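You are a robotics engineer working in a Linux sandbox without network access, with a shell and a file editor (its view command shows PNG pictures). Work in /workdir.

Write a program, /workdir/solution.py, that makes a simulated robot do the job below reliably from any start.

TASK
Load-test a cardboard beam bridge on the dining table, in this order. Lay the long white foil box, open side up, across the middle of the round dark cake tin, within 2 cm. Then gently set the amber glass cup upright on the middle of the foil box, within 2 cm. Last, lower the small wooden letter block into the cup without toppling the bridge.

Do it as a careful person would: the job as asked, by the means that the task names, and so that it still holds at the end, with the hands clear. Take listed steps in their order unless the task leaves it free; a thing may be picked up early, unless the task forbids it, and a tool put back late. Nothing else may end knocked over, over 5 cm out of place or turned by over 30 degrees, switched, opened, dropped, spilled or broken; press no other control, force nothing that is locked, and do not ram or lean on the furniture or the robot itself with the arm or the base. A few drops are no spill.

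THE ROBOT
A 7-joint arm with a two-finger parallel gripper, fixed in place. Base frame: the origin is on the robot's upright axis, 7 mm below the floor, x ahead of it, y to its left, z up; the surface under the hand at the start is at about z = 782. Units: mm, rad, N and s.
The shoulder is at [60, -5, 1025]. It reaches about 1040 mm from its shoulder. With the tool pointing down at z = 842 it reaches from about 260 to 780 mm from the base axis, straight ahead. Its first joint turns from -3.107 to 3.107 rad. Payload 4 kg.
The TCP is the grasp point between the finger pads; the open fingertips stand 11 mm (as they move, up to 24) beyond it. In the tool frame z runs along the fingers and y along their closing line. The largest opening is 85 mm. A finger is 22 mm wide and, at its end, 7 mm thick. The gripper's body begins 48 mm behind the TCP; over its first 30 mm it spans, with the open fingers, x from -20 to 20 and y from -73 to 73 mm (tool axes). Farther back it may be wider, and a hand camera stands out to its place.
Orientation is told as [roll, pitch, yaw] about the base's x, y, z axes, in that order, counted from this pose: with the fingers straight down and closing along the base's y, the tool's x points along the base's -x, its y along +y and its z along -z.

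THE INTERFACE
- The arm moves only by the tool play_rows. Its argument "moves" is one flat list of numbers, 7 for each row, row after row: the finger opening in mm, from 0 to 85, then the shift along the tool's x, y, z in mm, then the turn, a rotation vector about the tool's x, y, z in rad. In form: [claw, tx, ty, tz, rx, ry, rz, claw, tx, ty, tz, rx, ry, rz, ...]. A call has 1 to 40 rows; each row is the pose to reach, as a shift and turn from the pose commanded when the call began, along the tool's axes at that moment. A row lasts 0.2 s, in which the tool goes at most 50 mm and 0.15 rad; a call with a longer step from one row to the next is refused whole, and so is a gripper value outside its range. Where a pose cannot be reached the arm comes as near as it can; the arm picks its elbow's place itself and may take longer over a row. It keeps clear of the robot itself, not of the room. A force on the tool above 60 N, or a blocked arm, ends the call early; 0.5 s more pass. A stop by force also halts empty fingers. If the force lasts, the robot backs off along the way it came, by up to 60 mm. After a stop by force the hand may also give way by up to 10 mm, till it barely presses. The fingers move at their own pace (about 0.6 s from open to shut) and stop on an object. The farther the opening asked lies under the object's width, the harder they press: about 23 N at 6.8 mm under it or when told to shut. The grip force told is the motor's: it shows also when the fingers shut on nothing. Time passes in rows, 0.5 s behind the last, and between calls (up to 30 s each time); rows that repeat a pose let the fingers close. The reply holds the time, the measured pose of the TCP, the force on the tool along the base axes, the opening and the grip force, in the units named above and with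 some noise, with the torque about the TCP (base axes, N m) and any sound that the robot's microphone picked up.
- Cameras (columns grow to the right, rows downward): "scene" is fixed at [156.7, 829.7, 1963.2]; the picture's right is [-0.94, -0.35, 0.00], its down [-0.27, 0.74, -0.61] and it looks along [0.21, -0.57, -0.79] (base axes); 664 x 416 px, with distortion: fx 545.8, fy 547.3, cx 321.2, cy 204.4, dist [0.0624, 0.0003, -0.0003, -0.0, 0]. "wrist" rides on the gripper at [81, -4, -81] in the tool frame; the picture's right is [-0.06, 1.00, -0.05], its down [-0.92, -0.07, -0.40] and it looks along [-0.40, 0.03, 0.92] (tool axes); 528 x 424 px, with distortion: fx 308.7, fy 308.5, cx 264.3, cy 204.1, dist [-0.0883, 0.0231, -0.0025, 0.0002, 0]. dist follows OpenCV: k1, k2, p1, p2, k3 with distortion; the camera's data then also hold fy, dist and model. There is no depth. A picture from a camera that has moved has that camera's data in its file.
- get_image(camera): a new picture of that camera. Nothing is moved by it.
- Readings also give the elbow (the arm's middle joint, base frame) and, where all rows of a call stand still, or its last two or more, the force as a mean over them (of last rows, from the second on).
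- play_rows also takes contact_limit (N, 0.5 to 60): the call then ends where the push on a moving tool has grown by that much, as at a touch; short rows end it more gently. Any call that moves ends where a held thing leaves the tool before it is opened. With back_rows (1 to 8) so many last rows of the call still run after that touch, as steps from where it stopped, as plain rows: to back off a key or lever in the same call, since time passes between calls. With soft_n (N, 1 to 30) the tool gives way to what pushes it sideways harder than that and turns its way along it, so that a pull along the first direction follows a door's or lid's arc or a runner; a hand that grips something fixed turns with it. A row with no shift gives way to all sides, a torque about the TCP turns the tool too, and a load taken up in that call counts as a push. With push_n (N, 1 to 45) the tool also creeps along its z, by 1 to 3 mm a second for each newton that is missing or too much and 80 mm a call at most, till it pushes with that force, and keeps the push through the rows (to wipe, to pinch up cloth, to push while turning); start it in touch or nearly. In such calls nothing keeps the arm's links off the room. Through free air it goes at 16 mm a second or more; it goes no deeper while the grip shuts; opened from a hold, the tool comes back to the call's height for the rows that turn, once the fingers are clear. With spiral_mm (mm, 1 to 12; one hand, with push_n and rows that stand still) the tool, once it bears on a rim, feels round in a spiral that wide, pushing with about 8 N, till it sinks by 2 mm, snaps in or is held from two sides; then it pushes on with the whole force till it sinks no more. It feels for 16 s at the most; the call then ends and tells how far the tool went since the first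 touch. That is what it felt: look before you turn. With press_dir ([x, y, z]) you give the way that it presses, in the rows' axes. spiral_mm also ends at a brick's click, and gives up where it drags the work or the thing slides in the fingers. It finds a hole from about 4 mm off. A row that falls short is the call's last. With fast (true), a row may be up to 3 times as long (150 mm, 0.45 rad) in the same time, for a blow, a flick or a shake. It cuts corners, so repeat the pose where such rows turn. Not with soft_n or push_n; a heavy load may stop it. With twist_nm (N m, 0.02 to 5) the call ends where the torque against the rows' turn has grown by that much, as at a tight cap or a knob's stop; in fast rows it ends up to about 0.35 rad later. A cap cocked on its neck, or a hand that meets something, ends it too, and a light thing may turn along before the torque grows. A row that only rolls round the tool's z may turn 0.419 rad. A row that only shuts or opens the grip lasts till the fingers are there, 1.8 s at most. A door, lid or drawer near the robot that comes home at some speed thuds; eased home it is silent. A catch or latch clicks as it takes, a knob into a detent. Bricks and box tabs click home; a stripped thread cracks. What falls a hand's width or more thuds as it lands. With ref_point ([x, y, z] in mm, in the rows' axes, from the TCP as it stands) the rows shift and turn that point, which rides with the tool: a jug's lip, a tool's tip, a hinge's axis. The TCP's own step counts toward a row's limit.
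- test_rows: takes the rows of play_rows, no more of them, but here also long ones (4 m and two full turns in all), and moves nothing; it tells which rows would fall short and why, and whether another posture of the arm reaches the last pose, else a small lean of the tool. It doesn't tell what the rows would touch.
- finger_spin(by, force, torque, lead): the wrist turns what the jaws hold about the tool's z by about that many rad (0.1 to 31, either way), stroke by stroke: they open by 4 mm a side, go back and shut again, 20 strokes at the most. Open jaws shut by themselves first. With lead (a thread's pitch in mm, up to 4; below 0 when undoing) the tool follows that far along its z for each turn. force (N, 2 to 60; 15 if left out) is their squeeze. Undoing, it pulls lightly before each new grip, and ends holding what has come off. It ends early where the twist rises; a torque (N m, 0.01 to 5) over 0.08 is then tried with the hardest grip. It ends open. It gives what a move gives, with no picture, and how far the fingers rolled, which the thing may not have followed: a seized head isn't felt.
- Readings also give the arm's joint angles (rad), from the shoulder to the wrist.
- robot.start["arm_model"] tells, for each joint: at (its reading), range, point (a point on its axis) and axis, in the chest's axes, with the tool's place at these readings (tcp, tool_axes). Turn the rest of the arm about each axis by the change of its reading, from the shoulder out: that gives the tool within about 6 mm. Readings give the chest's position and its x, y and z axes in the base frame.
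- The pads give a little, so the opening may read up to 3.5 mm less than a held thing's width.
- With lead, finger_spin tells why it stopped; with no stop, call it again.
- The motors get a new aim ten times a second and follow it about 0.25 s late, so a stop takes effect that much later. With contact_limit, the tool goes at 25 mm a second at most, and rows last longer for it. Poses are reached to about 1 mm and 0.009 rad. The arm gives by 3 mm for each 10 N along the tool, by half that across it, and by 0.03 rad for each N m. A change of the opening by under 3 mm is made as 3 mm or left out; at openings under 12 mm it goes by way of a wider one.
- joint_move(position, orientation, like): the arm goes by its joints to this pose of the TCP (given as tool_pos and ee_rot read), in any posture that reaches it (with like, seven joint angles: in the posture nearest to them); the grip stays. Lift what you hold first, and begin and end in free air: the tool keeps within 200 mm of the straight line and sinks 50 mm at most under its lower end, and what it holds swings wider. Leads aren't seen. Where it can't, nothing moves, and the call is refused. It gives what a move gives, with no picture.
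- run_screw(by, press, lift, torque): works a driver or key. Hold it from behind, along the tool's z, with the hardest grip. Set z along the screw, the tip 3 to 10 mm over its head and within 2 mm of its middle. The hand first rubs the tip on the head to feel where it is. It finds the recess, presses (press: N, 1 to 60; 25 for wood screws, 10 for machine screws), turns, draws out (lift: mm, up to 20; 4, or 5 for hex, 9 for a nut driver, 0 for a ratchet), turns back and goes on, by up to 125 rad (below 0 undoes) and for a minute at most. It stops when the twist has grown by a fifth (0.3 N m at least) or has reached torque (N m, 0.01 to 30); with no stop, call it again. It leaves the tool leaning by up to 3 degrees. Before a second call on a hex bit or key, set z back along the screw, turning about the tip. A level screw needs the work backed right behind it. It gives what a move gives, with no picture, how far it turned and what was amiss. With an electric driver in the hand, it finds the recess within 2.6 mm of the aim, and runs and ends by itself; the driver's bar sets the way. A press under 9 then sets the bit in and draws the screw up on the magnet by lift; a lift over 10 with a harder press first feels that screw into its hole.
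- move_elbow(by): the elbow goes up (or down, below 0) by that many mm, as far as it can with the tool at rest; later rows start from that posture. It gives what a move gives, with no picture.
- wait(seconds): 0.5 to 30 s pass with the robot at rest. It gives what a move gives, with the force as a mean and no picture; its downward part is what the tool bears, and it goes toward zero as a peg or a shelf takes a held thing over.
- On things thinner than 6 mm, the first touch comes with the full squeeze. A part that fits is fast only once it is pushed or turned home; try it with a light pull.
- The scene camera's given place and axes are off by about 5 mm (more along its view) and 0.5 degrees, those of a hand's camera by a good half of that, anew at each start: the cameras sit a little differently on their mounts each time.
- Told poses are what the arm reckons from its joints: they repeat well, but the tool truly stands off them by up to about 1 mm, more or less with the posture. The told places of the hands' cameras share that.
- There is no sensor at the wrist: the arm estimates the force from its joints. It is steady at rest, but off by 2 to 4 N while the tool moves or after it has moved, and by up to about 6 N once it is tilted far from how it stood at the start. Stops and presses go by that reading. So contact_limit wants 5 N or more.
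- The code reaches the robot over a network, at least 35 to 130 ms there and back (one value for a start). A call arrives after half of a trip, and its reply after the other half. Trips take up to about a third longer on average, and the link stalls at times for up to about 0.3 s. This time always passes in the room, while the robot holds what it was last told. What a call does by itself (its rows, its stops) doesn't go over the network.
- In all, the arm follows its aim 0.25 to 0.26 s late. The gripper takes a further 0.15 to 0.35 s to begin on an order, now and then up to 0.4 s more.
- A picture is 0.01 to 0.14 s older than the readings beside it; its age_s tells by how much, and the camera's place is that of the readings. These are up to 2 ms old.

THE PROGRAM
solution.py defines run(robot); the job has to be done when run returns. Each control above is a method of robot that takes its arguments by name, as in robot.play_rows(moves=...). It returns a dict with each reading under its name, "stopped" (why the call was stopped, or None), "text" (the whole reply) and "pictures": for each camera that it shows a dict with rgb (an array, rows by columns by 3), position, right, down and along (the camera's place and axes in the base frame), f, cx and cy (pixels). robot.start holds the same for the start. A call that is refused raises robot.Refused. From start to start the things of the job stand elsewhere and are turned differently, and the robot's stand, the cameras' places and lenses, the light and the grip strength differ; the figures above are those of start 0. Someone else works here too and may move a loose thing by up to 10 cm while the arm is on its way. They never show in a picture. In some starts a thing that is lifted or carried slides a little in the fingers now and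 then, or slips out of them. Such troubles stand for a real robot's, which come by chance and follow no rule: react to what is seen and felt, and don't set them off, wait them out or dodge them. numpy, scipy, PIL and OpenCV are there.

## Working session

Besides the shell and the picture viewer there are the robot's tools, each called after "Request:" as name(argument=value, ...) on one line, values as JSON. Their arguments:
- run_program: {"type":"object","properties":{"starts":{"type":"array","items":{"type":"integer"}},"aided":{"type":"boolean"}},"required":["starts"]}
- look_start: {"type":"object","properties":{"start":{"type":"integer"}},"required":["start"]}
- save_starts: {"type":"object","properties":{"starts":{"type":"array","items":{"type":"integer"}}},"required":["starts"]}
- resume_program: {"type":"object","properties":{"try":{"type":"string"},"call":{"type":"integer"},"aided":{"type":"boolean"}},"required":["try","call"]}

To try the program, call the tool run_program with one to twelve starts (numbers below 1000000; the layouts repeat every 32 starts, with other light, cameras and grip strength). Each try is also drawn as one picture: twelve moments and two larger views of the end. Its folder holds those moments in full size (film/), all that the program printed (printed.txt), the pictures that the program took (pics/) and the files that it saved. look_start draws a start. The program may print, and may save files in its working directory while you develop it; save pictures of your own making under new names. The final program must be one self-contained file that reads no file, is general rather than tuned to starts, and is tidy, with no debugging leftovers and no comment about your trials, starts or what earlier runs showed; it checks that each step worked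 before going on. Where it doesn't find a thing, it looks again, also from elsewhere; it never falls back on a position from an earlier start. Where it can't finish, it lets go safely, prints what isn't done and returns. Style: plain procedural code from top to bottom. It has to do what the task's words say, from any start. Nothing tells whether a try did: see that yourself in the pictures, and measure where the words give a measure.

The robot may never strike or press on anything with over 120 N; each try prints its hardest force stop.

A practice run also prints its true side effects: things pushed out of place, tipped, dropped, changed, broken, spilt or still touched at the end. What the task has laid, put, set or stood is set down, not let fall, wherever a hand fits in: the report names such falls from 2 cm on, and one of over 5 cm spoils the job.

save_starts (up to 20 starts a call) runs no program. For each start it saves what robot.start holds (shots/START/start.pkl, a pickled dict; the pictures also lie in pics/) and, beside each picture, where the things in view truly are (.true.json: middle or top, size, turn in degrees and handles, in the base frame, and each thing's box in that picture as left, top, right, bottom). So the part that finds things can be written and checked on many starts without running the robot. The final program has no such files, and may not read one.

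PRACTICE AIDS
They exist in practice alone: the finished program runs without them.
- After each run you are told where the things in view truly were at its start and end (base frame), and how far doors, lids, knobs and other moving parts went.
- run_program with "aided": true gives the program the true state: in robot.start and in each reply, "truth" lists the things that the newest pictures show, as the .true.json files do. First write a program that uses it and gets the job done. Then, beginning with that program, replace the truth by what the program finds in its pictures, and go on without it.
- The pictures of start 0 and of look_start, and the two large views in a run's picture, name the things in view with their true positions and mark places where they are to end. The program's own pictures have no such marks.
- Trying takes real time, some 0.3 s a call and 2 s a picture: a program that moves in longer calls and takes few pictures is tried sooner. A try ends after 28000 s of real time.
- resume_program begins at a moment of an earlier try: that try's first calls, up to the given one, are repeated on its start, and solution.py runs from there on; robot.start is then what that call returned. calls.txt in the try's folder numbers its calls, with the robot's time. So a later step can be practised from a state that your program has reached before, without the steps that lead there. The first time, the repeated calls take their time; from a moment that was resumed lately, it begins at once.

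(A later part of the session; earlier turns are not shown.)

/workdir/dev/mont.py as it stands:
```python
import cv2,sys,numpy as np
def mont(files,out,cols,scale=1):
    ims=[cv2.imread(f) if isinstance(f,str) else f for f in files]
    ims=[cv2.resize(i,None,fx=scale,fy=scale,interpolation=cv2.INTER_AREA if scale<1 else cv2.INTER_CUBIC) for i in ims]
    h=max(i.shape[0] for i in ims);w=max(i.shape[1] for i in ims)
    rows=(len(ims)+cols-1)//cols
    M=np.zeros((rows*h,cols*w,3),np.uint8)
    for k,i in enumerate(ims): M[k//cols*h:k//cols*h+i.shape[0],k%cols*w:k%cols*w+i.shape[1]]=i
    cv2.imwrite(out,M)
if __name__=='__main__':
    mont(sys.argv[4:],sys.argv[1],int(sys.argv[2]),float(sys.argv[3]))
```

View /tmp/w1.png

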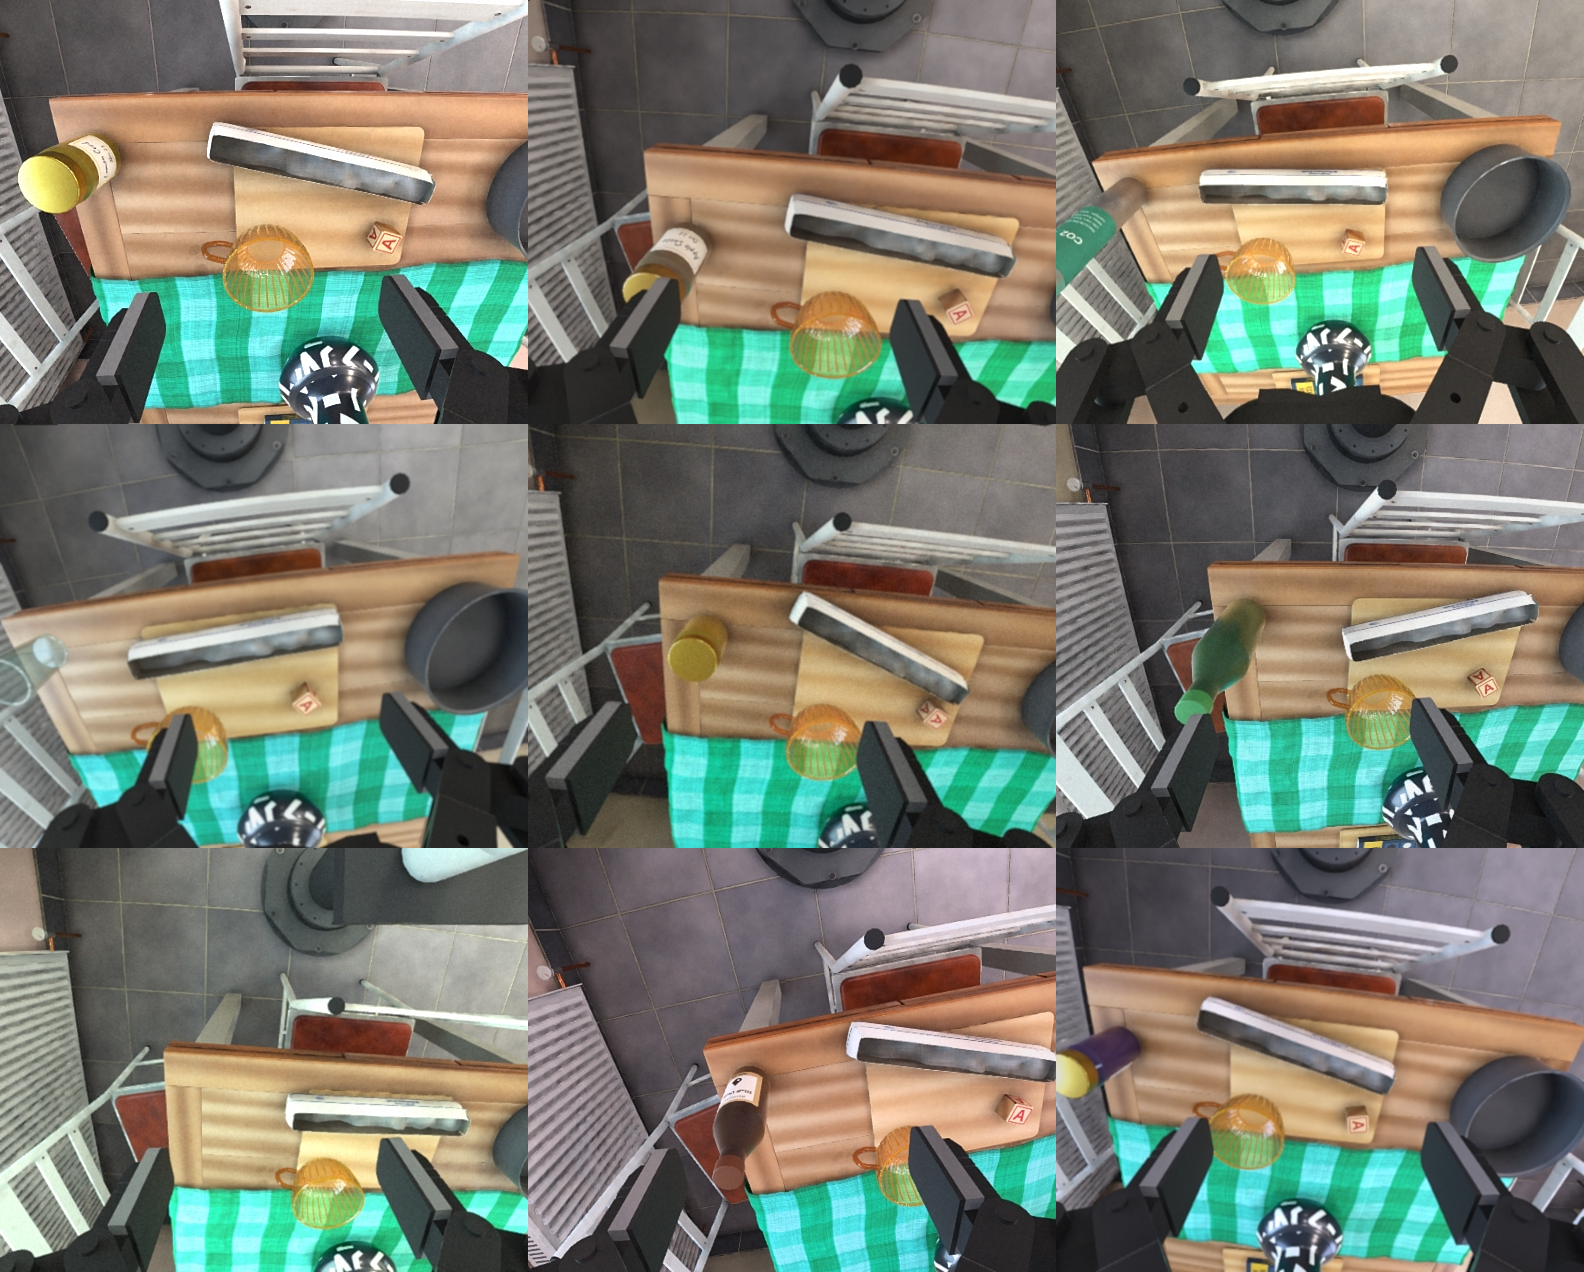

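View /tmp/s1.png

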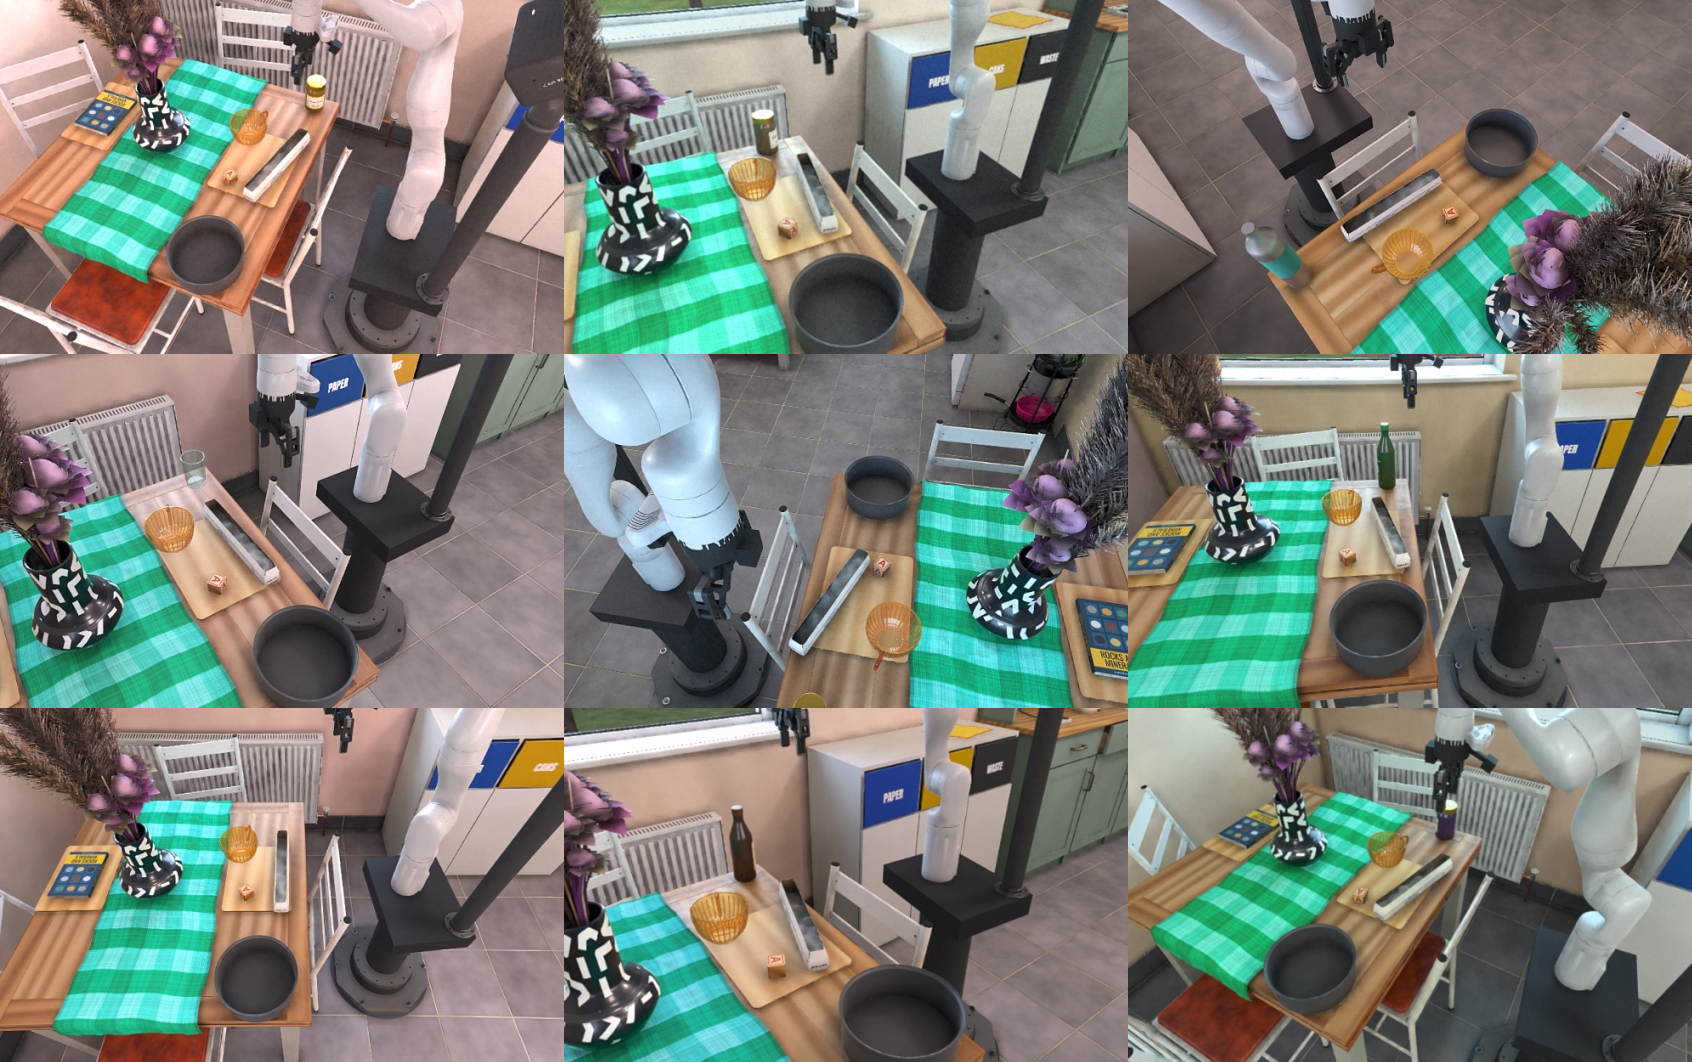

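```bash
cd /workdir; python3 dev/mont.py /tmp/w1.png 4 0.8 $(for i in 18 21 22 24 27 28 29 30 ; do echo shots/$i/pics/000_wrist.png shots/$i/pics/000_scene.png; done)
```

```text
(no output)
```

View /tmp/w1.png

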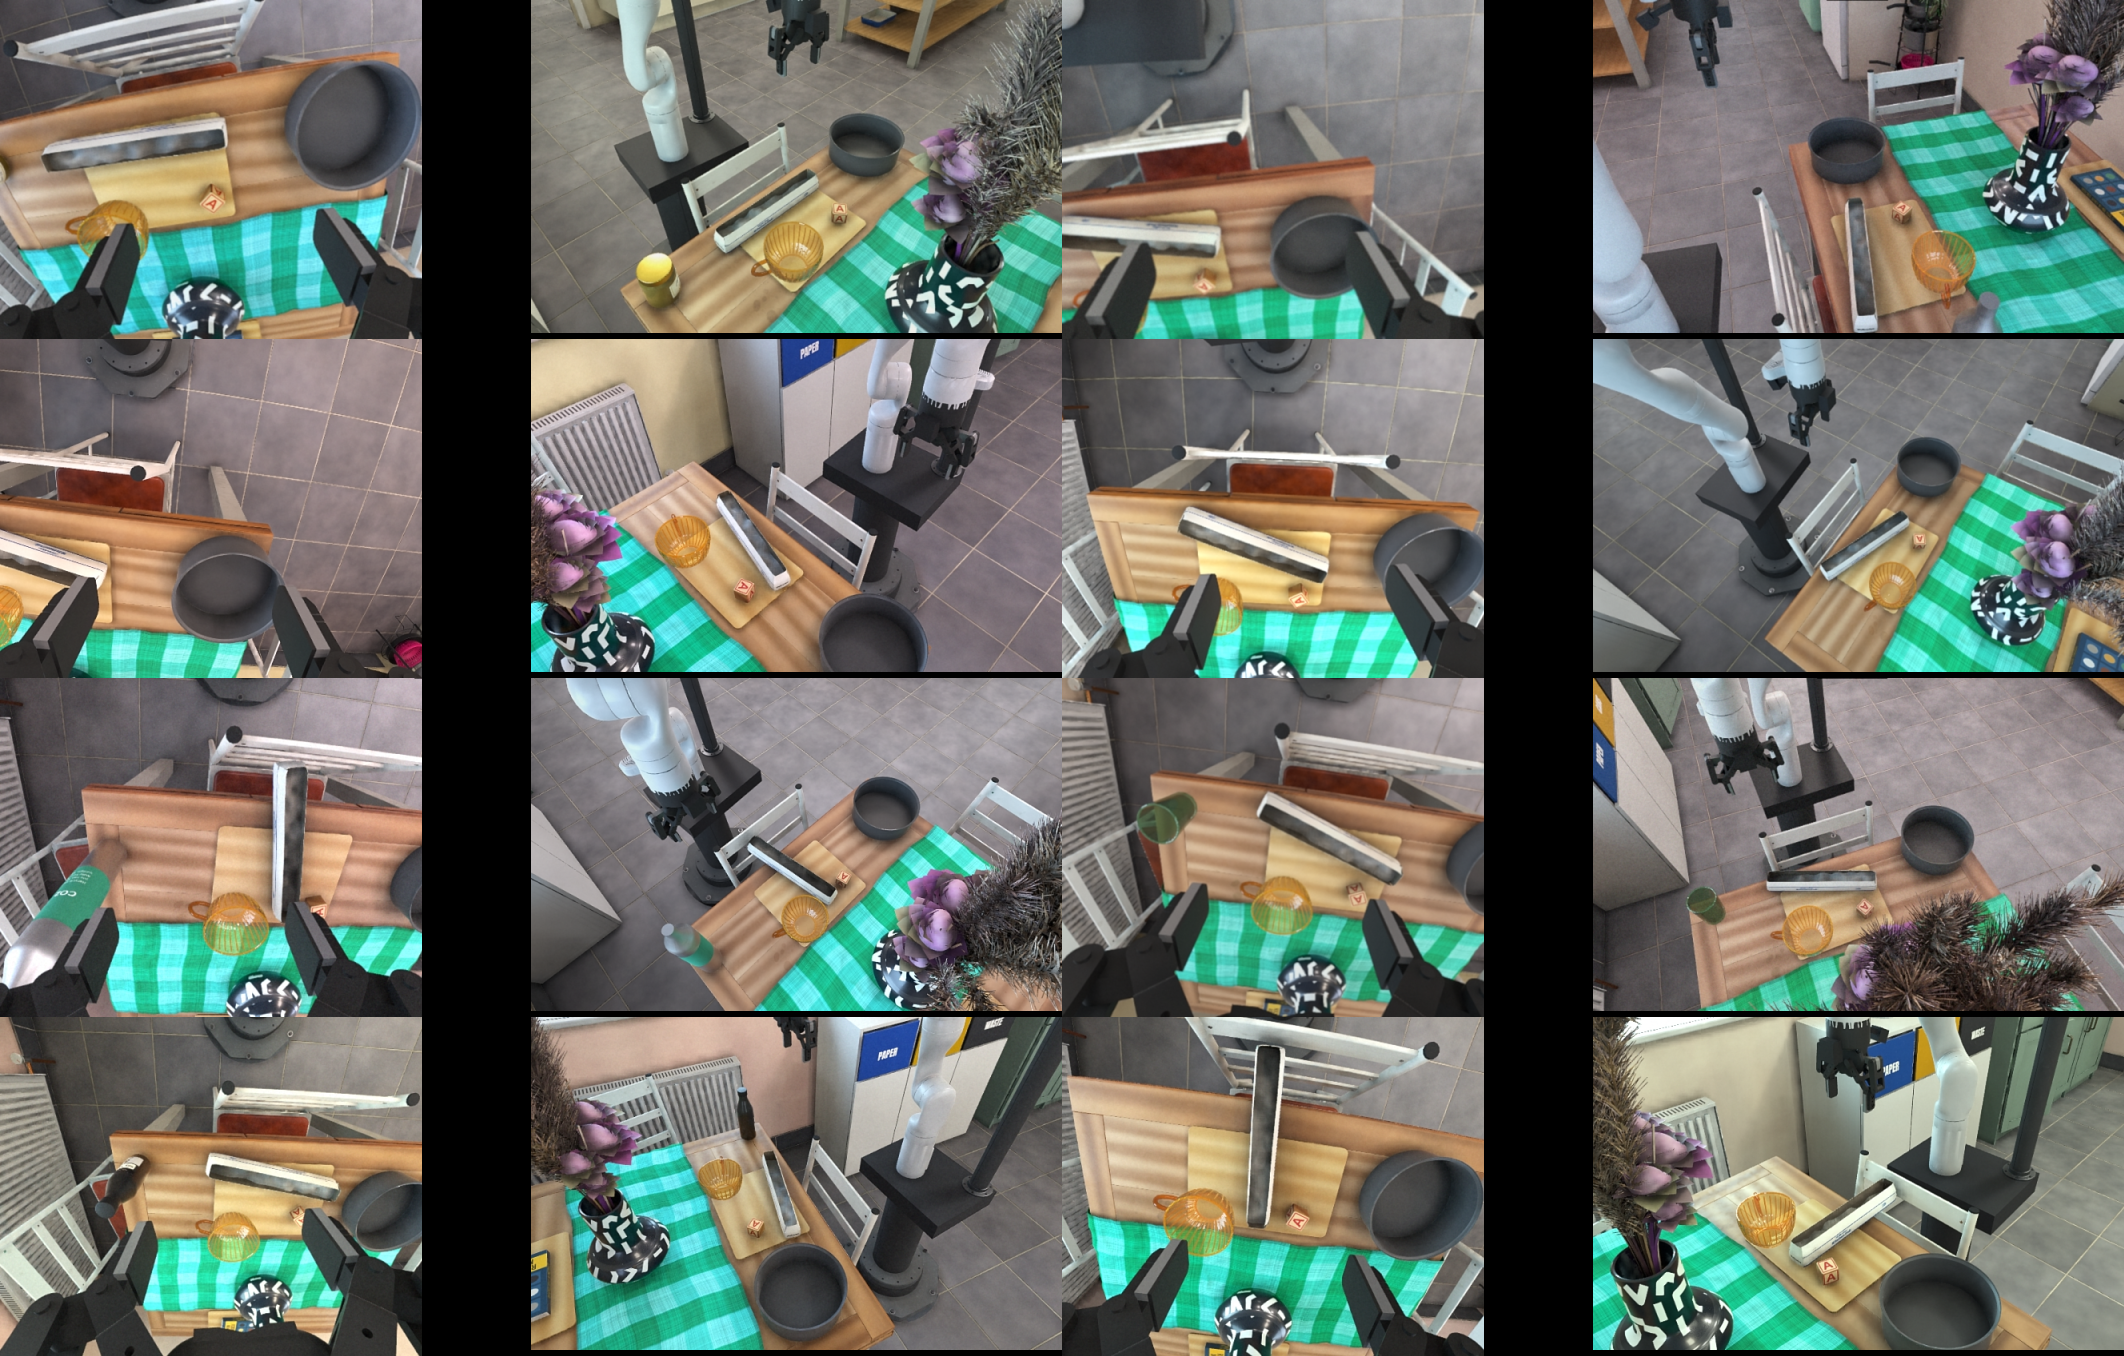

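```bash
cd /workdir; cat > dev/cams.py <<'E'
import json,pickle,os,numpy as np
from scipy.spatial.transform import Rotation as Ro
np.set_printoptions(precision=2,suppress=True)
D=np.diag([-1.,1,-1])
for s in range(32):
    d=pickle.load(open(f'shots/{s}/start.pkl','rb'))
    R=Ro.from_euler('xyz',d['ee_rot']).as_matrix()@D
    p=d['pictures']['wrist']
    print(s,R.T@(p['position']-d['tool_pos']),R.T@p['along'],R.T@p['right'],p['f'],p['dist'][:2],d['joint angles'])
E
python3 dev/cams.py
python3 - <<'E'
import cv2,sys
sys.path.insert(0,'/workdir/dev')
from mont import mont
a=cv2.imread('/workdir/shots/30/pics/000_wrist.png')[0:300,130:430]
b=cv2.imread('/workdir/shots/30/pics/000_scene.png')[130:380,200:500]
c=cv2.imread('/workdir/shots/27/pics/000_scene.png')[110:360,180:480]
d=cv2.imread('/workdir/shots/7/pics/000_scene.png')[150:400,100:400]
mont([a,b,c,d],'/tmp/a.png',2,2.5)
E
```

```text
0 [ 81.6   -2.04 -81.1 ] [-0.4   0.03  0.92] [-0.06  1.   -0.05] 308.7 [-0.09  0.02] [0.047, 0.222, 0.536, 1.377, -0.112, 1.574, -2.663]
1 [ 84.3   3.8 -85.8] [-0.4   0.01  0.91] [0.09 1.   0.02] 312.1 [-0.13  0.04] [0.101, 0.244, 0.677, 1.494, -0.154, 1.457, -2.562]
2 [ 83.7   2.5 -85.4] [-0.5   0.    0.87] [-0.03  1.   -0.02] 300.9 [-0.12  0.03] [2.161, -0.426, 1.267, 1.506, 0.412, 1.754, 2.299]
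3 [ 82.59  -4.2  -84.51] [-0.4   0.01  0.92] [-0.08  1.   -0.05] 275.9 [-0.14  0.04] [-0.593, 0.415, -1.152, 1.484, 0.377, 1.487, 2.583]
4 [ 81.79   6.36 -83.2 ] [-0.38  0.04  0.92] [ 0.09  1.   -0.01] 315.7 [-0.08  0.02] [-0.278, 0.227, 0.361, 1.25, -0.08, 1.681, -2.519]
5 [ 82.39   3.86 -85.6 ] [-0.39  0.05  0.92] [-0.04  1.   -0.07] 283.9 [-0.07  0.01] [-0.248, 0.234, 0.49, 1.372, -0.11, 1.562, -2.414]
6 [ 81.6  -0.8 -85.2] [-0.35  0.    0.94] [-0.04  1.   -0.02] 290.3 [-0.1   0.03] [-0.874, 0.049, 0.005, 1.539, 0.0, 1.553, -2.262]
7 [ 78.5    4.28 -86.  ] [-0.41  0.01  0.91] [-0.08  1.   -0.04] 322.9 [-0.07  0.01] [0.049, 0.22, 0.536, 1.356, -0.112, 1.595, -2.667]
8 [ 77.6   0.  -84.3] [-0.4  -0.03  0.92] [0.   1.   0.03] 284.3 [-0.09  0.02] [0.773, 0.55, 1.655, 1.382, -0.562, 1.775, -2.374]
9 [ 81.44   3.68 -79.56] [-0.41  0.04  0.91] [ 0.07  1.   -0.01] 317.3 [-0.09  0.01] [-0.485, 0.394, -1.136, 1.377, 0.356, 1.588, 2.531]
10 [ 81.   -2.3 -81. ] [-0.46  0.01  0.89] [0.03 1.   0.01] 309.2 [-0.06  0.03] [-0.534, 0.581, -1.244, 1.374, 0.548, 1.562, 2.482]
11 [ 85.2   0.7 -82.9] [-0.49 -0.05  0.87] [-0.06  1.    0.03] 298.6 [-0.1   0.02] [0.305, 0.026, -0.213, 1.541, 0.005, 1.574, 2.623]
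12 [ 79.33   1.54 -86.26] [-0.38 -0.    0.93] [-0.04  1.   -0.01] 280.9 [-0.07  0.01] [1.984, -0.407, 1.267, 1.489, 0.394, 1.763, 2.478]
13 [ 77.55   2.92 -83.33] [-0.37 -0.06  0.93] [0.02 1.   0.07] 288.9 [-0.08  0.01] [0.248, 0.19, 0.67, 1.377, -0.119, 1.609, -2.737]
14 [ 77.4   6.7 -79. ] [-0.49  0.01  0.87] [0.09 1.   0.04] 333.2 [-0.11  0.03] [-0.014, 0.297, -0.723, 1.408, 0.195, 1.508, 2.442]
15 [ 77.53  -2.58 -82.56] [-0.42  0.03  0.91] [-0.05  1.   -0.05] 273.7 [-0.13  0.05] [1.827, -0.539, 1.164, 1.457, 0.518, 1.873, 2.588]
16 [ 80.31   3.24 -82.2 ] [-0.42 -0.02  0.91] [-0.1   1.   -0.02] 272.2 [-0.12  0.05] [0.38, 0.033, -0.195, 1.436, 0.007, 1.672, 2.566]
17 [ 83.4    1.76 -81.2 ] [-0.47  0.01  0.88] [-0.07  1.   -0.04] 305.9 [-0.11  0.03] [1.899, -0.593, 1.152, 1.578, 0.55, 1.794, 2.456]
18 [ 78.64  -2.34 -79.16] [-0.41  0.    0.91] [-0.06  1.   -0.03] 315.0 [-0.1  0. ] [0.204, 0.244, -0.396, 1.375, 0.093, 1.538, 2.55]
19 [ 75.65   7.55 -80.35] [-0.47 -0.05  0.88] [-0.02  1.    0.05] 270.3 [-0.07  0.02] [0.106, 0.22, 0.553, 1.41, -0.115, 1.543, -2.705]
20 [ 84.52   3.73 -83.38] [-0.35  0.07  0.93] [-0.02  1.   -0.08] 317.2 [-0.12  0.02] [2.051, -0.393, 1.279, 1.442, 0.387, 1.799, 2.438]
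21 [ 79.91   4.44 -81.  ] [-0.42  0.04  0.91] [-0.02  1.   -0.06] 335.8 [-0.08  0.01] [1.014, 0.066, -0.021, 1.497, 0.002, 1.578, 2.107]
22 [ 78.8   2.7 -79.7] [-0.37  0.05  0.93] [ 0.07  1.   -0.03] 305.6 [-0.09  0.01] [0.71, 0.234, 0.003, 1.368, -0.002, 1.539, 2.435]
23 [ 82.9   3.7 -82.5] [-0.49 -0.07  0.87] [-0.01  1.    0.07] 345.6 [-0.14  0.02] [-0.072, 0.225, 0.51, 1.379, -0.108, 1.566, -2.569]
24 [ 81.3  -2.5 -84.2] [-0.37 -0.05  0.93] [-0.07  1.    0.02] 302.6 [-0.09  0.01] [1.923, -0.529, 1.194, 1.573, 0.499, 1.756, 2.459]
25 [ 80.75  -1.27 -82.64] [-0.36 -0.01  0.93] [-0.02  1.    0.01] 274.0 [-0.12  0.05] [2.079, -0.429, 1.267, 1.567, 0.415, 1.698, 2.358]
26 [ 80.42  -1.24 -84.98] [-0.44  0.01  0.9 ] [0.09 1.   0.03] 272.2 [-0.11  0.03] [-2.117, -0.487, -1.229, 1.44, -0.476, 1.845, -2.351]
27 [ 83.3   5.  -83.2] [-0.44  0.02  0.9 ] [-0.01  1.   -0.03] 322.7 [-0.12  0.04] [-0.101, 0.225, 0.503, 1.375, -0.108, 1.567, -2.55]
28 [ 82.85  -1.63 -81.25] [-0.46 -0.    0.89] [0.08 1.   0.04] 296.6 [-0.08  0.03] [0.072, 0.216, 0.56, 1.347, -0.112, 1.613, -2.667]
29 [ 77.8  -1.8 -79.9] [-0.48 -0.01  0.88] [-0.07  1.   -0.03] 262.3 [-0.06  0.02] [-0.279, 0.152, 0.445, 1.382, -0.065, 1.621, -2.424]
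30 [ 84.3  -1.  -83.4] [-0.38  0.02  0.93] [0.09 1.   0.02] 279.2 [-0.09  0.02] [-0.74, 0.405, -1.164, 1.424, 0.372, 1.55, 2.74]
31 [ 79.8   4.4 -83.2] [-0.36 -0.01  0.93] [-0.1   1.   -0.03] 341.4 [-0.12  0.03] [0.897, 0.597, 1.662, 1.527, -0.597, 1.658, -2.417]
```

View /tmp/a.png

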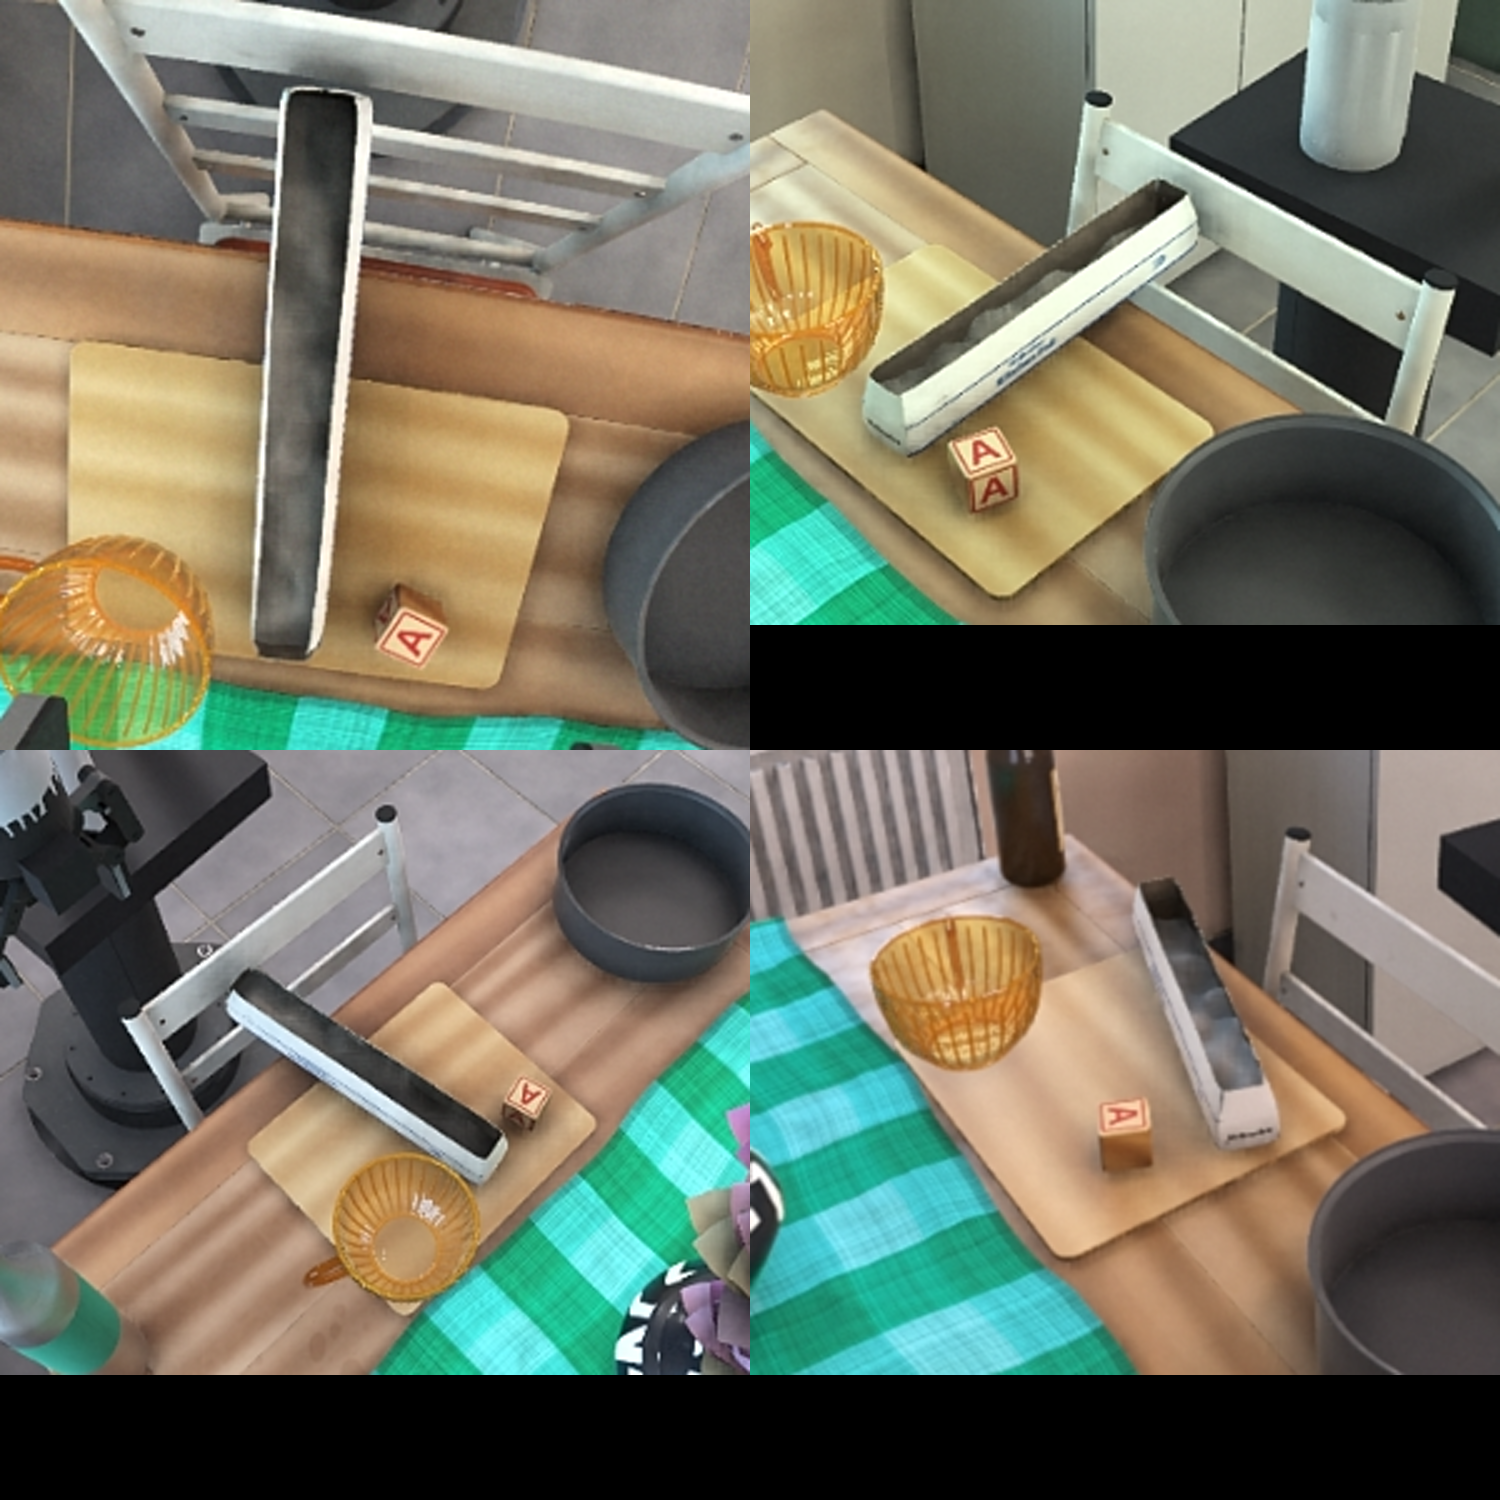

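```bash
cd /workdir; cat > dev/base.py <<'E'
import pickle
import numpy as np
from scipy.spatial.transform import Rotation as Rot
np.set_printoptions(precision=3,suppress=True,linewidth=200)
DOWN=np.diag([-1.,1,-1])
S={}
LOG=[]
def rz(a): return Rot.from_euler('z',a).as_matrix()
def frame(yaw,lean=0.,nod=0.): return rz(yaw)@DOWN@Rot.from_rotvec([lean,nod,0]).as_matrix()
def meas(r): return np.array(r['tool_pos']),Rot.from_euler('xyz',r['ee_rot']).as_matrix()@DOWN
def show(tag,r):
    print(tag,r['time_s'],r['tool_pos'],r['ee_rot'],'F',r['ft_force'],'M',r['moment'],'g',r['finger_gap'],r['gripper_force'],'J',r['joint angles'],r['stopped'])
def init(robot):
    r=robot.start
    S['p'],S['R']=meas(r)
    az=np.arctan2(S['p'][1],S['p'][0]-60)
    yaw=r['ee_rot'][2]
    want=az+r['joint angles'][6]-np.pi
    S['yaw']=yaw+2*np.pi*round((want-yaw)/(2*np.pi))
    v=Rot.from_matrix(frame(S['yaw']).T@S['R']).as_rotvec()
    S['lean'],S['nod']=v[0],v[1]
    S['grip']=85. if r['gripper_force']<1 else 0.
    S['T']={}
    upd(r)
def upd(r):
    t=r.get('truth')
    if t:
        if isinstance(t,dict): t=t['things']
        for x in t: S['T'][x['name']]=x
def move(robot,p=None,yaw=None,lean=None,nod=None,grip=None,step=40.,hold=0,tag='',**kw):
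    p=S['p'] if p is None else np.array(p,float)
    a0=np.array([S['yaw'],S['lean'],S['nod']])
    a1=np.array([a0[i] if v is None else v for i,v in enumerate((yaw,lean,nod))])
    if grip is not None: S['grip']=grip
    n=int(max(1,np.ceil(np.linalg.norm(p-S['p'])/step),np.ceil(np.linalg.norm(a1-a0)/0.14)))
    p0=S['p'].copy()
    poses=[(p0+(p-p0)*k/n,a0+(a1-a0)*k/n) for k in range(1,n+1)]
    poses+=poses[-1:]*hold
    for i in range(0,len(poses),40):
        rows=[]
        for q,a in poses[i:i+40]:
            rows+=[S['grip'],*(S['R'].T@(q-S['p'])),*Rot.from_matrix(S['R'].T@frame(*a)).as_rotvec()]
        r=robot.play_rows(moves=[float(x) for x in rows],**kw)
        S['p'],S['R']=q,frame(*a); S['yaw'],S['lean'],S['nod']=a
        upd(r)
        if r['stopped']:
            print(r['text'])
            S['p']=meas(r)[0]
            break
    print('  cmd',p,a1)
    show(tag,r)
    S['r']=r
    return r
def pic(robot,tag,cam='wrist'):
    r=robot.get_image(camera=cam)
    upd(r)
    LOG.append((tag,r))
    return r
def save():
    pickle.dump(LOG,open('log.pkl','wb'))
E
cat dev/base.py > solution.py; cat >> solution.py <<'E'
def run(robot):
    init(robot)
    T=S['T']
    print(robot.start.keys(), type(robot.start['truth']))
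    box,tin,cup,blk=[T[n] for n in ('kitchen foil box','cake tin','ribbed glass cup','letter block')]
    z=box['foot_top_z'][0]
    d=np.radians
    r=move(robot,[520,0,1150],d(-90),tag='over'); print(r['text'],r['pictures'].keys())
    pic(robot,'over')
    b=np.array(box['centre'])
    move(robot,[b[0],b[1],z+200],d(box['yaw']),tag='box'); pic(robot,'box')
    move(robot,[b[0],b[1],z+90],d(box['yaw']),tag='box'); pic(robot,'box')
    move(robot,[b[0]+80,b[1],z+150],d(box['yaw']),tag='box'); pic(robot,'box')
    move(robot,[b[0]-80,b[1],z+180],d(box['yaw']),tag='box'); pic(robot,'box')
    c=np.array(cup['centre']); h=d(cup['yaw']); c[:2]-=20*np.array([np.cos(h),np.sin(h)])
    move(robot,[c[0],c[1],z+180],d(-90),tag='cup'); pic(robot,'cup')
    move(robot,[c[0],c[1],z+120],d(-20),tag='cup'); pic(robot,'cup')
    move(robot,[c[0]-50,c[1]+15,z+140],d(-20),nod=-0.45,tag='cup'); pic(robot,'cup')
    move(robot,[c[0],c[1]+55,z+120],d(-20),nod=0,tag='cup'); pic(robot,'cup')
    k=np.array(blk['centre'])
    move(robot,[k[0],k[1],z+120],d(-20),tag='blk'); pic(robot,'blk')
    move(robot,grip=35,hold=4,tag='g35'); pic(robot,'g35');pic(robot,'g35','scene')
    move(robot,grip=0,hold=4,tag='g0'); pic(robot,'g0')
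    move(robot,[k[0],k[1],z+80],tag='near')
    move(robot,[k[0],k[1],z+45],step=1.5,contact_limit=5,tag='touch')
    show('wait',robot.wait(seconds=0.5))
    move(robot,[k[0],k[1],z+200],grip=85,tag='up')
    t=np.array(tin['centre'])
    move(robot,[t[0],t[1],z+250],d(-90),tag='tin'); pic(robot,'tin')
    move(robot,[t[0],t[1],z+250],d(0),tag='tin'); pic(robot,'tin')
    save()
E
```

```text
(no output)
```

Request:
run_program(starts=[0], aided=true)

```text
start 0: the program ran to its end; ended at 41 s after 33 calls; force stops 0; side effects: none; picture: runs/003_start0/film.png
truly, at the start (base frame, mm): kitchen foil box middle [477.0, -51.0, 811.0], turned -106.0 degrees; cake tin middle [548.0, 326.0, 819.0], turned 20.0 degrees; ribbed glass cup middle [605.0, -151.0, 828.0], turned -110.0 degrees; letter block middle [602.0, 49.0, 805.0], turned 159.0 degrees; preserve jar middle [453.0, -362.0, 842.0], turned -161.0 degrees; wooden place mat middle [546.0, -40.0, 785.0], turned -92.0 degrees
truly, at the end (base frame, mm): kitchen foil box middle [477.0, -51.0, 811.0], turned -106.0 degrees; cake tin middle [548.0, 326.0, 819.0], turned 20.0 degrees; ribbed glass cup middle [605.0, -151.0, 828.0], turned -110.0 degrees; letter block middle [564.0, -35.0, 805.0], turned 160.0 degrees; left table leaf middle [816.0, 253.0, 743.0], slid to 0.0 (shut 0.0, open 250.0); wooden place mat middle [546.0, -40.0, 785.0], turned -92.0 degrees
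truly, parts that move: right table leaf slides from 0 (shut) to 250 (open) mm: 0 at the start, 0 to 0 on the way, 0 at the end; left table leaf slides from 0 (shut) to 250 (open) mm: 0 at the start, 0 to 0 on the way, 0 at the end
 [ 611.84  -132.206  907.   ] [-0.349  0.     0.   ]
cup 17.6 [612.2, -132.4, 907.1] [0.003, 0.002, -0.351] F [-0.8, 1.4, 0.2] M [-0.18, 0.04, 0.18] g 85.2 0.1 J [-0.496, 0.787, -0.513, 1.236, 0.377, 1.213, 2.77] None
  cmd [ 561.84  -117.206  927.   ] [-0.349  0.    -0.45 ]
cup 19.2 [561.5, -117.5, 927.1] [0.002, -0.449, -0.352] F [-0.5, 0.6, -1.9] M [0.02, -0.34, 0.13] g 85.2 0.0 J [-0.508, 0.401, -0.419, 1.934, 0.579, 0.454, 2.468] None
  cmd [611.84  -77.206 907.   ] [-0.349  0.     0.   ]
cup 20.9 [611.8, -77.2, 906.9] [0.0, 0.0, -0.349] F [-1.2, 0.7, -1.2] M [-0.04, -0.37, -0.05] g 85.2 0.1 J [-0.412, 0.764, -0.525, 1.283, 0.382, 1.192, 2.662] None
  cmd [602.  49. 907.] [-0.349  0.     0.   ]
blk 22.3 [602.5, 49.0, 907.4] [-0.002, -0.004, -0.349] F [-1.7, -0.6, -1.0] M [0.15, -0.35, 0.04] g 85.2 0.0 J [-0.194, 0.737, -0.527, 1.339, 0.38, 1.164, 2.423] None
  cmd [602.  49. 907.] [-0.349  0.     0.   ]
g35 24.7 [601.8, 49.0, 907.1] [0.0, 0.0, -0.349] F [-1.4, -0.5, -0.8] M [0.2, -0.37, 0.12] g 34.8 0.1 J [-0.197, 0.737, -0.529, 1.34, 0.379, 1.164, 2.424] None
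  cmd [602.  49. 907.] [-0.349  0.     0.   ]
g0 26.8 [601.8, 49.0, 907.1] [0.0, 0.0, -0.349] F [-1.4, -0.5, -0.8] M [0.21, -0.37, 0.12] g 0.0 18.5 J [-0.197, 0.737, -0.529, 1.34, 0.379, 1.164, 2.424] None
  cmd [602.  49. 867.] [-0.349  0.     0.   ]
near 27.9 [601.6, 48.5, 866.3] [0.0, 0.0, -0.349] F [-1.6, -0.5, -0.9] M [0.25, -0.23, -0.02] g 0.0 18.6 J [-0.182, 0.778, -0.49, 1.395, 0.389, 1.065, 2.414] None
  cmd [602.  49. 832.] [-0.349  0.     0.   ]
touch 33.3 [602.2, 49.0, 831.4] [0.0, 0.0, -0.349] F [-1.4, 0.4, 0.4] M [-0.01, -0.32, 0.17] g 0.0 18.2 J [-0.173, 0.826, -0.473, 1.429, 0.414, 0.986, 2.393] None
wait 34.3 [602.4, 49.1, 831.7] [0.0, -0.002, -0.349] F [-1.5, 0.5, 0.4] M [-0.02, -0.34, 0.17] g 0.0 18.6 J [-0.173, 0.826, -0.473, 1.428, 0.414, 0.986, 2.393] None
  cmd [602.  49. 987.] [-0.349  0.     0.   ]
up 35.8 [602.2, 49.0, 987.3] [-0.002, -0.003, -0.349] F [-1.0, -0.6, -2.4] M [0.03, -0.28, 0.0] g 85.2 0.0 J [-0.188, 0.663, -0.541, 1.196, 0.333, 1.365, 2.468] None
  cmd [ 548.  326. 1037.] [-1.571  0.     0.   ]
tin 38.2 [548.8, 326.6, 1037.2] [-0.002, -0.007, -1.575] F [-0.7, -0.7, -0.5] M [0.25, -0.26, -0.07] g 85.2 0.0 J [0.485, 0.73, -0.265, 0.84, 0.18, 1.595, 0.885] None
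  cmd [ 548.  326. 1037.] [0. 0. 0.]
tin 41.2 [548.7, 325.4, 1037.0] [-0.002, -0.003, 0.0] F [-0.8, 0.1, -1.7] M [0.03, -0.1, -0.12] g 85.2 0.0 J [0.367, 0.764, -0.585, 0.85, 0.398, 1.613, 2.347] None
```

```bash
cd /workdir; ls runs/003_start0 runs/003_start0/pics; head -50 runs/003_start0/printed.txt | cut -c1-250; head -5 runs/003_start0/calls.txt | cut -c1-300; python3 dev/mont.py /tmp/a.png 4 1 runs/003_start0/pics/*_wrist.png
```

```text
runs/003_start0:
calls.txt
film
film.png
log.pkl
pics
printed.txt
solution.py

runs/003_start0/pics:
000_scene.json
000_scene.png
000_wrist.json
000_wrist.png
003_wrist.json
003_wrist.png
005_wrist.json
005_wrist.png
007_wrist.json
007_wrist.png
009_wrist.json
009_wrist.png
012_wrist.json
012_wrist.png
014_wrist.json
014_wrist.png
016_wrist.json
016_wrist.png
019_wrist.json
019_wrist.png
021_wrist.json
021_wrist.png
023_wrist.json
023_wrist.png
026_wrist.json
026_wrist.png
027_scene.json
027_scene.png
029_wrist.json
029_wrist.png
036_wrist.json
036_wrist.png
039_wrist.json
039_wrist.png
dict_keys(['stopped', 'text', 'time_s', 'tool_pos', 'ee_rot', 'ft_force', 'moment', 'finger_gap', 'gripper_force', 'joint angles', 'elbow', 'chest position', 'chest axes', 'truth', 'pictures', 'arm_model']) <class 'list'>
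  cmd [ 520.    0. 1150.] [-1.571  0.     0.   ]
over 7.3 [520.5, -0.8, 1149.6] [0.004, -0.002, -1.571] F [-2.3, 0.0, -0.2] M [0.12, -0.55, 0.2] g 85.2 0.1 J [-0.175, 0.375, -0.288, 1.077, 0.106, 1.7, 1.491] None
time_s: 7.3
tool_pos: [520.5, -0.8, 1149.6]
ee_rot: [0.004, -0.002, -1.571]
ft_force: [-2.3, 0.0, -0.2]
moment: [0.12, -0.55, 0.2]
finger_gap: 85.2
gripper_force: 0.1
joint angles: [-0.175, 0.375, -0.288, 1.077, 0.106, 1.7, 1.491]
elbow: [208.8, -32.0, 1417.0]
joints allow a turn about the tool's z of: [4.887, -1.745]
chest position: [-0.1, 0.1, 1024.7]
chest axes: [[1.0, 0.0, 0.0], [0.0, 1.0, 0.0], [0.0, 0.0, 1.0]] dict_keys([])
  cmd [477. -51. 987.] [-1.85  0.    0.  ]
box 9.0 [476.9, -51.7, 986.9] [-0.002, 0.0, -1.85] F [-0.7, 0.4, -0.7] M [0.01, -0.09, 0.05] g 85.2 0.1 J [-0.284, 0.333, -0.213, 1.662, 0.075, 1.157, 1.344] None
  cmd [477. -51. 877.] [-1.85  0.    0.  ]
box 10.2 [477.2, -51.1, 876.7] [-0.004, -0.002, -1.848] F [-1.8, 0.7, 0.1] M [0.03, -0.36, 0.26] g 85.2 0.0 J [-0.264, 0.482, -0.194, 1.841, 0.122, 0.833, 1.302] None
  cmd [557. -51. 937.] [-1.85  0.    0.  ]
box 11.6 [556.8, -50.5, 936.7] [-0.004, 0.0, -1.848] F [-0.7, 0.4, -0.8] M [0.17, -0.12, 0.13] g 85.2 0.1 J [-0.227, 0.559, -0.197, 1.475, 0.115, 1.124, 1.302] None
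  cmd [397. -51. 967.] [-1.85  0.    0.  ]
box 13.4 [396.6, -51.4, 966.7] [0.0, 0.0, -1.848] F [0.2, 0.0, -0.9] M [0.15, -0.05, 0.1] g 85.2 0.1 J [-0.349, 0.182, -0.227, 1.937, 0.047, 1.026, 1.395] None
  cmd [ 611.84  -132.206  967.   ] [-1.571  0.     0.   ]
cup 15.2 [612.5, -132.7, 966.4] [-0.005, 0.005, -1.571] F [-2.2, -0.9, -1.1] M [0.15, -0.41, 0.02] g 85.2 0.0 J [-0.353, 0.696, -0.229, 1.124, 0.147, 1.342, 1.712] None
  cmd [ 611.84  -132.206  907.   ] [-0.349  0.     0.   ]
cup 17.6 [612.2, -132.4, 907.1] [0.003, 0.002, -0.351] F [-0.8, 1.4, 0.2] M [-0.18, 0.04, 0.18] g 85.2 0.1 J [-0.496, 0.787, -0.513, 1.236, 0.377, 1.213, 2.77] None
  cmd [ 561.84  -117.206  927.   ] [-0.349  0.    -0.45 ]
cup 19.2 [561.5, -117.5, 927.1] [0.002, -0.449, -0.352] F [-0.5, 0.6, -1.9] M [0.02, -0.34, 0.13] g 85.2 0.0 J [-0.508, 0.401, -0.419, 1.934, 0.579, 0.454, 2.468] None
  cmd [611.84  -77.206 907.   ] [-0.349  0.     0.   ]
cup 20.9 [611.8, -77.2, 906.9] [0.0, 0.0, -0.349] F [-1.2, 0.7, -1.2] M [-0.04, -0.37, -0.05] g 85.2 0.1 J [-0.412, 0.764, -0.525, 1.283, 0.382, 1.192, 2.662] None
  cmd [602.  49. 907.] [-0.349  0.     0.   ]
blk 22.3 [602.5, 49.0, 907.4] [-0.002, -0.004, -0.349] F [-1.7, -0.6, -1.0] M [0.15, -0.35, 0.04] g 85.2 0.0 J [-0.194, 0.737, -0.527, 1.339, 0.38, 1.164, 2.423] None
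  cmd [602.  49. 907.] [-0.349  0.     0.   ]
g35 24.7 [601.8, 49.0, 907.1] [0.0, 0.0, -0.349] F [-1.4, -0.5, -0.8] M [0.2, -0.37, 0.12] g 34.8 0.1 J [-0.197, 0.737, -0.529, 1.34, 0.379, 1.164, 2.424] None
  cmd [602.  49. 907.] [-0.349  0.     0.   ]
g0 26.8 [601.8, 49.0, 907.1] [0.0, 0.0, -0.349] F [-1.4, -0.5, -0.8] M [0.21, -0.37, 0.12] g 0.0 18.5 J [-0.197, 0.737, -0.529, 1.34, 0.379, 1.164, 2.424] None
  cmd [602.  49. 867.] [-0.349  0.     0.   ]
near 27.9 [601.6, 48.5, 866.3] [0.0, 0.0, -0.349] F [-1.6, -0.5, -0.9] M [0.25, -0.23, -0.02] g 0.0 18.6 J [-0.182, 0.778, -0.49, 1.395, 0.389, 1.065, 2.414] None
  cmd [602.  49. 832.] [-0.349  0.     0.   ]
touch 33.3 [602.2, 49.0, 831.4] [0.0, 0.0, -0.349] F [-1.4, 0.4, 0.4] M [-0.01, -0.32, 0.17] g 0.0 18.2 J [-0.173, 0.826, -0.473, 1.429, 0.414, 0.986, 2.393] None
wait 34.3 [602.4, 49.1, 831.7] [0.0, -0.002, -0.349] F [-1.5, 0.5, 0.4] M [-0.02, -0.34, 0.17] g 0.0 18.6 J [-0.173, 0.826, -0.473, 1.428, 0.414, 0.986, 2.393] None
  cmd [602.  49. 987.] [-0.349  0.     0.   ]
up 35.8 [602.2, 49.0, 987.3] [-0.002, -0.003, -0.349] F [-1.0, -0.6, -2.4] M [0.03, -0.28, 0.0] g 85.2 0.0 J [-0.188, 0.663, -0.541, 1.196, 0.333, 1.365, 2.468] None
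  cmd [ 548.  326. 1037.] [-1.571  0.     0.   ]
tin 38.2 [548.8, 326.6, 1037.2] [-0.002, -0.007, -1.575] F [-0.7, -0.7, -0.5] M [0.25, -0.26, -0.07] g 85.2 0.0 J [0.485, 0.73, -0.265, 0.84, 0.18, 1.595, 0.885] None
  cmd [ 548.  326. 1037.] [0. 0. 0.]
tin 41.2 [548.7, 325.4, 1037.0] [-0.002, -0.003, 0.0] F [-0.8, 0.1, -1.7] M [0.03, -0.1, -0.12] g 85.2 0.0 J [0.367, 0.764, -0.585, 0.85, 0.398, 1.613, 2.347] None
1 7.3 s play_rows
2 7.4 s get_image
3 9.0 s play_rows
4 9.1 s get_image
5 10.2 s play_rows
```

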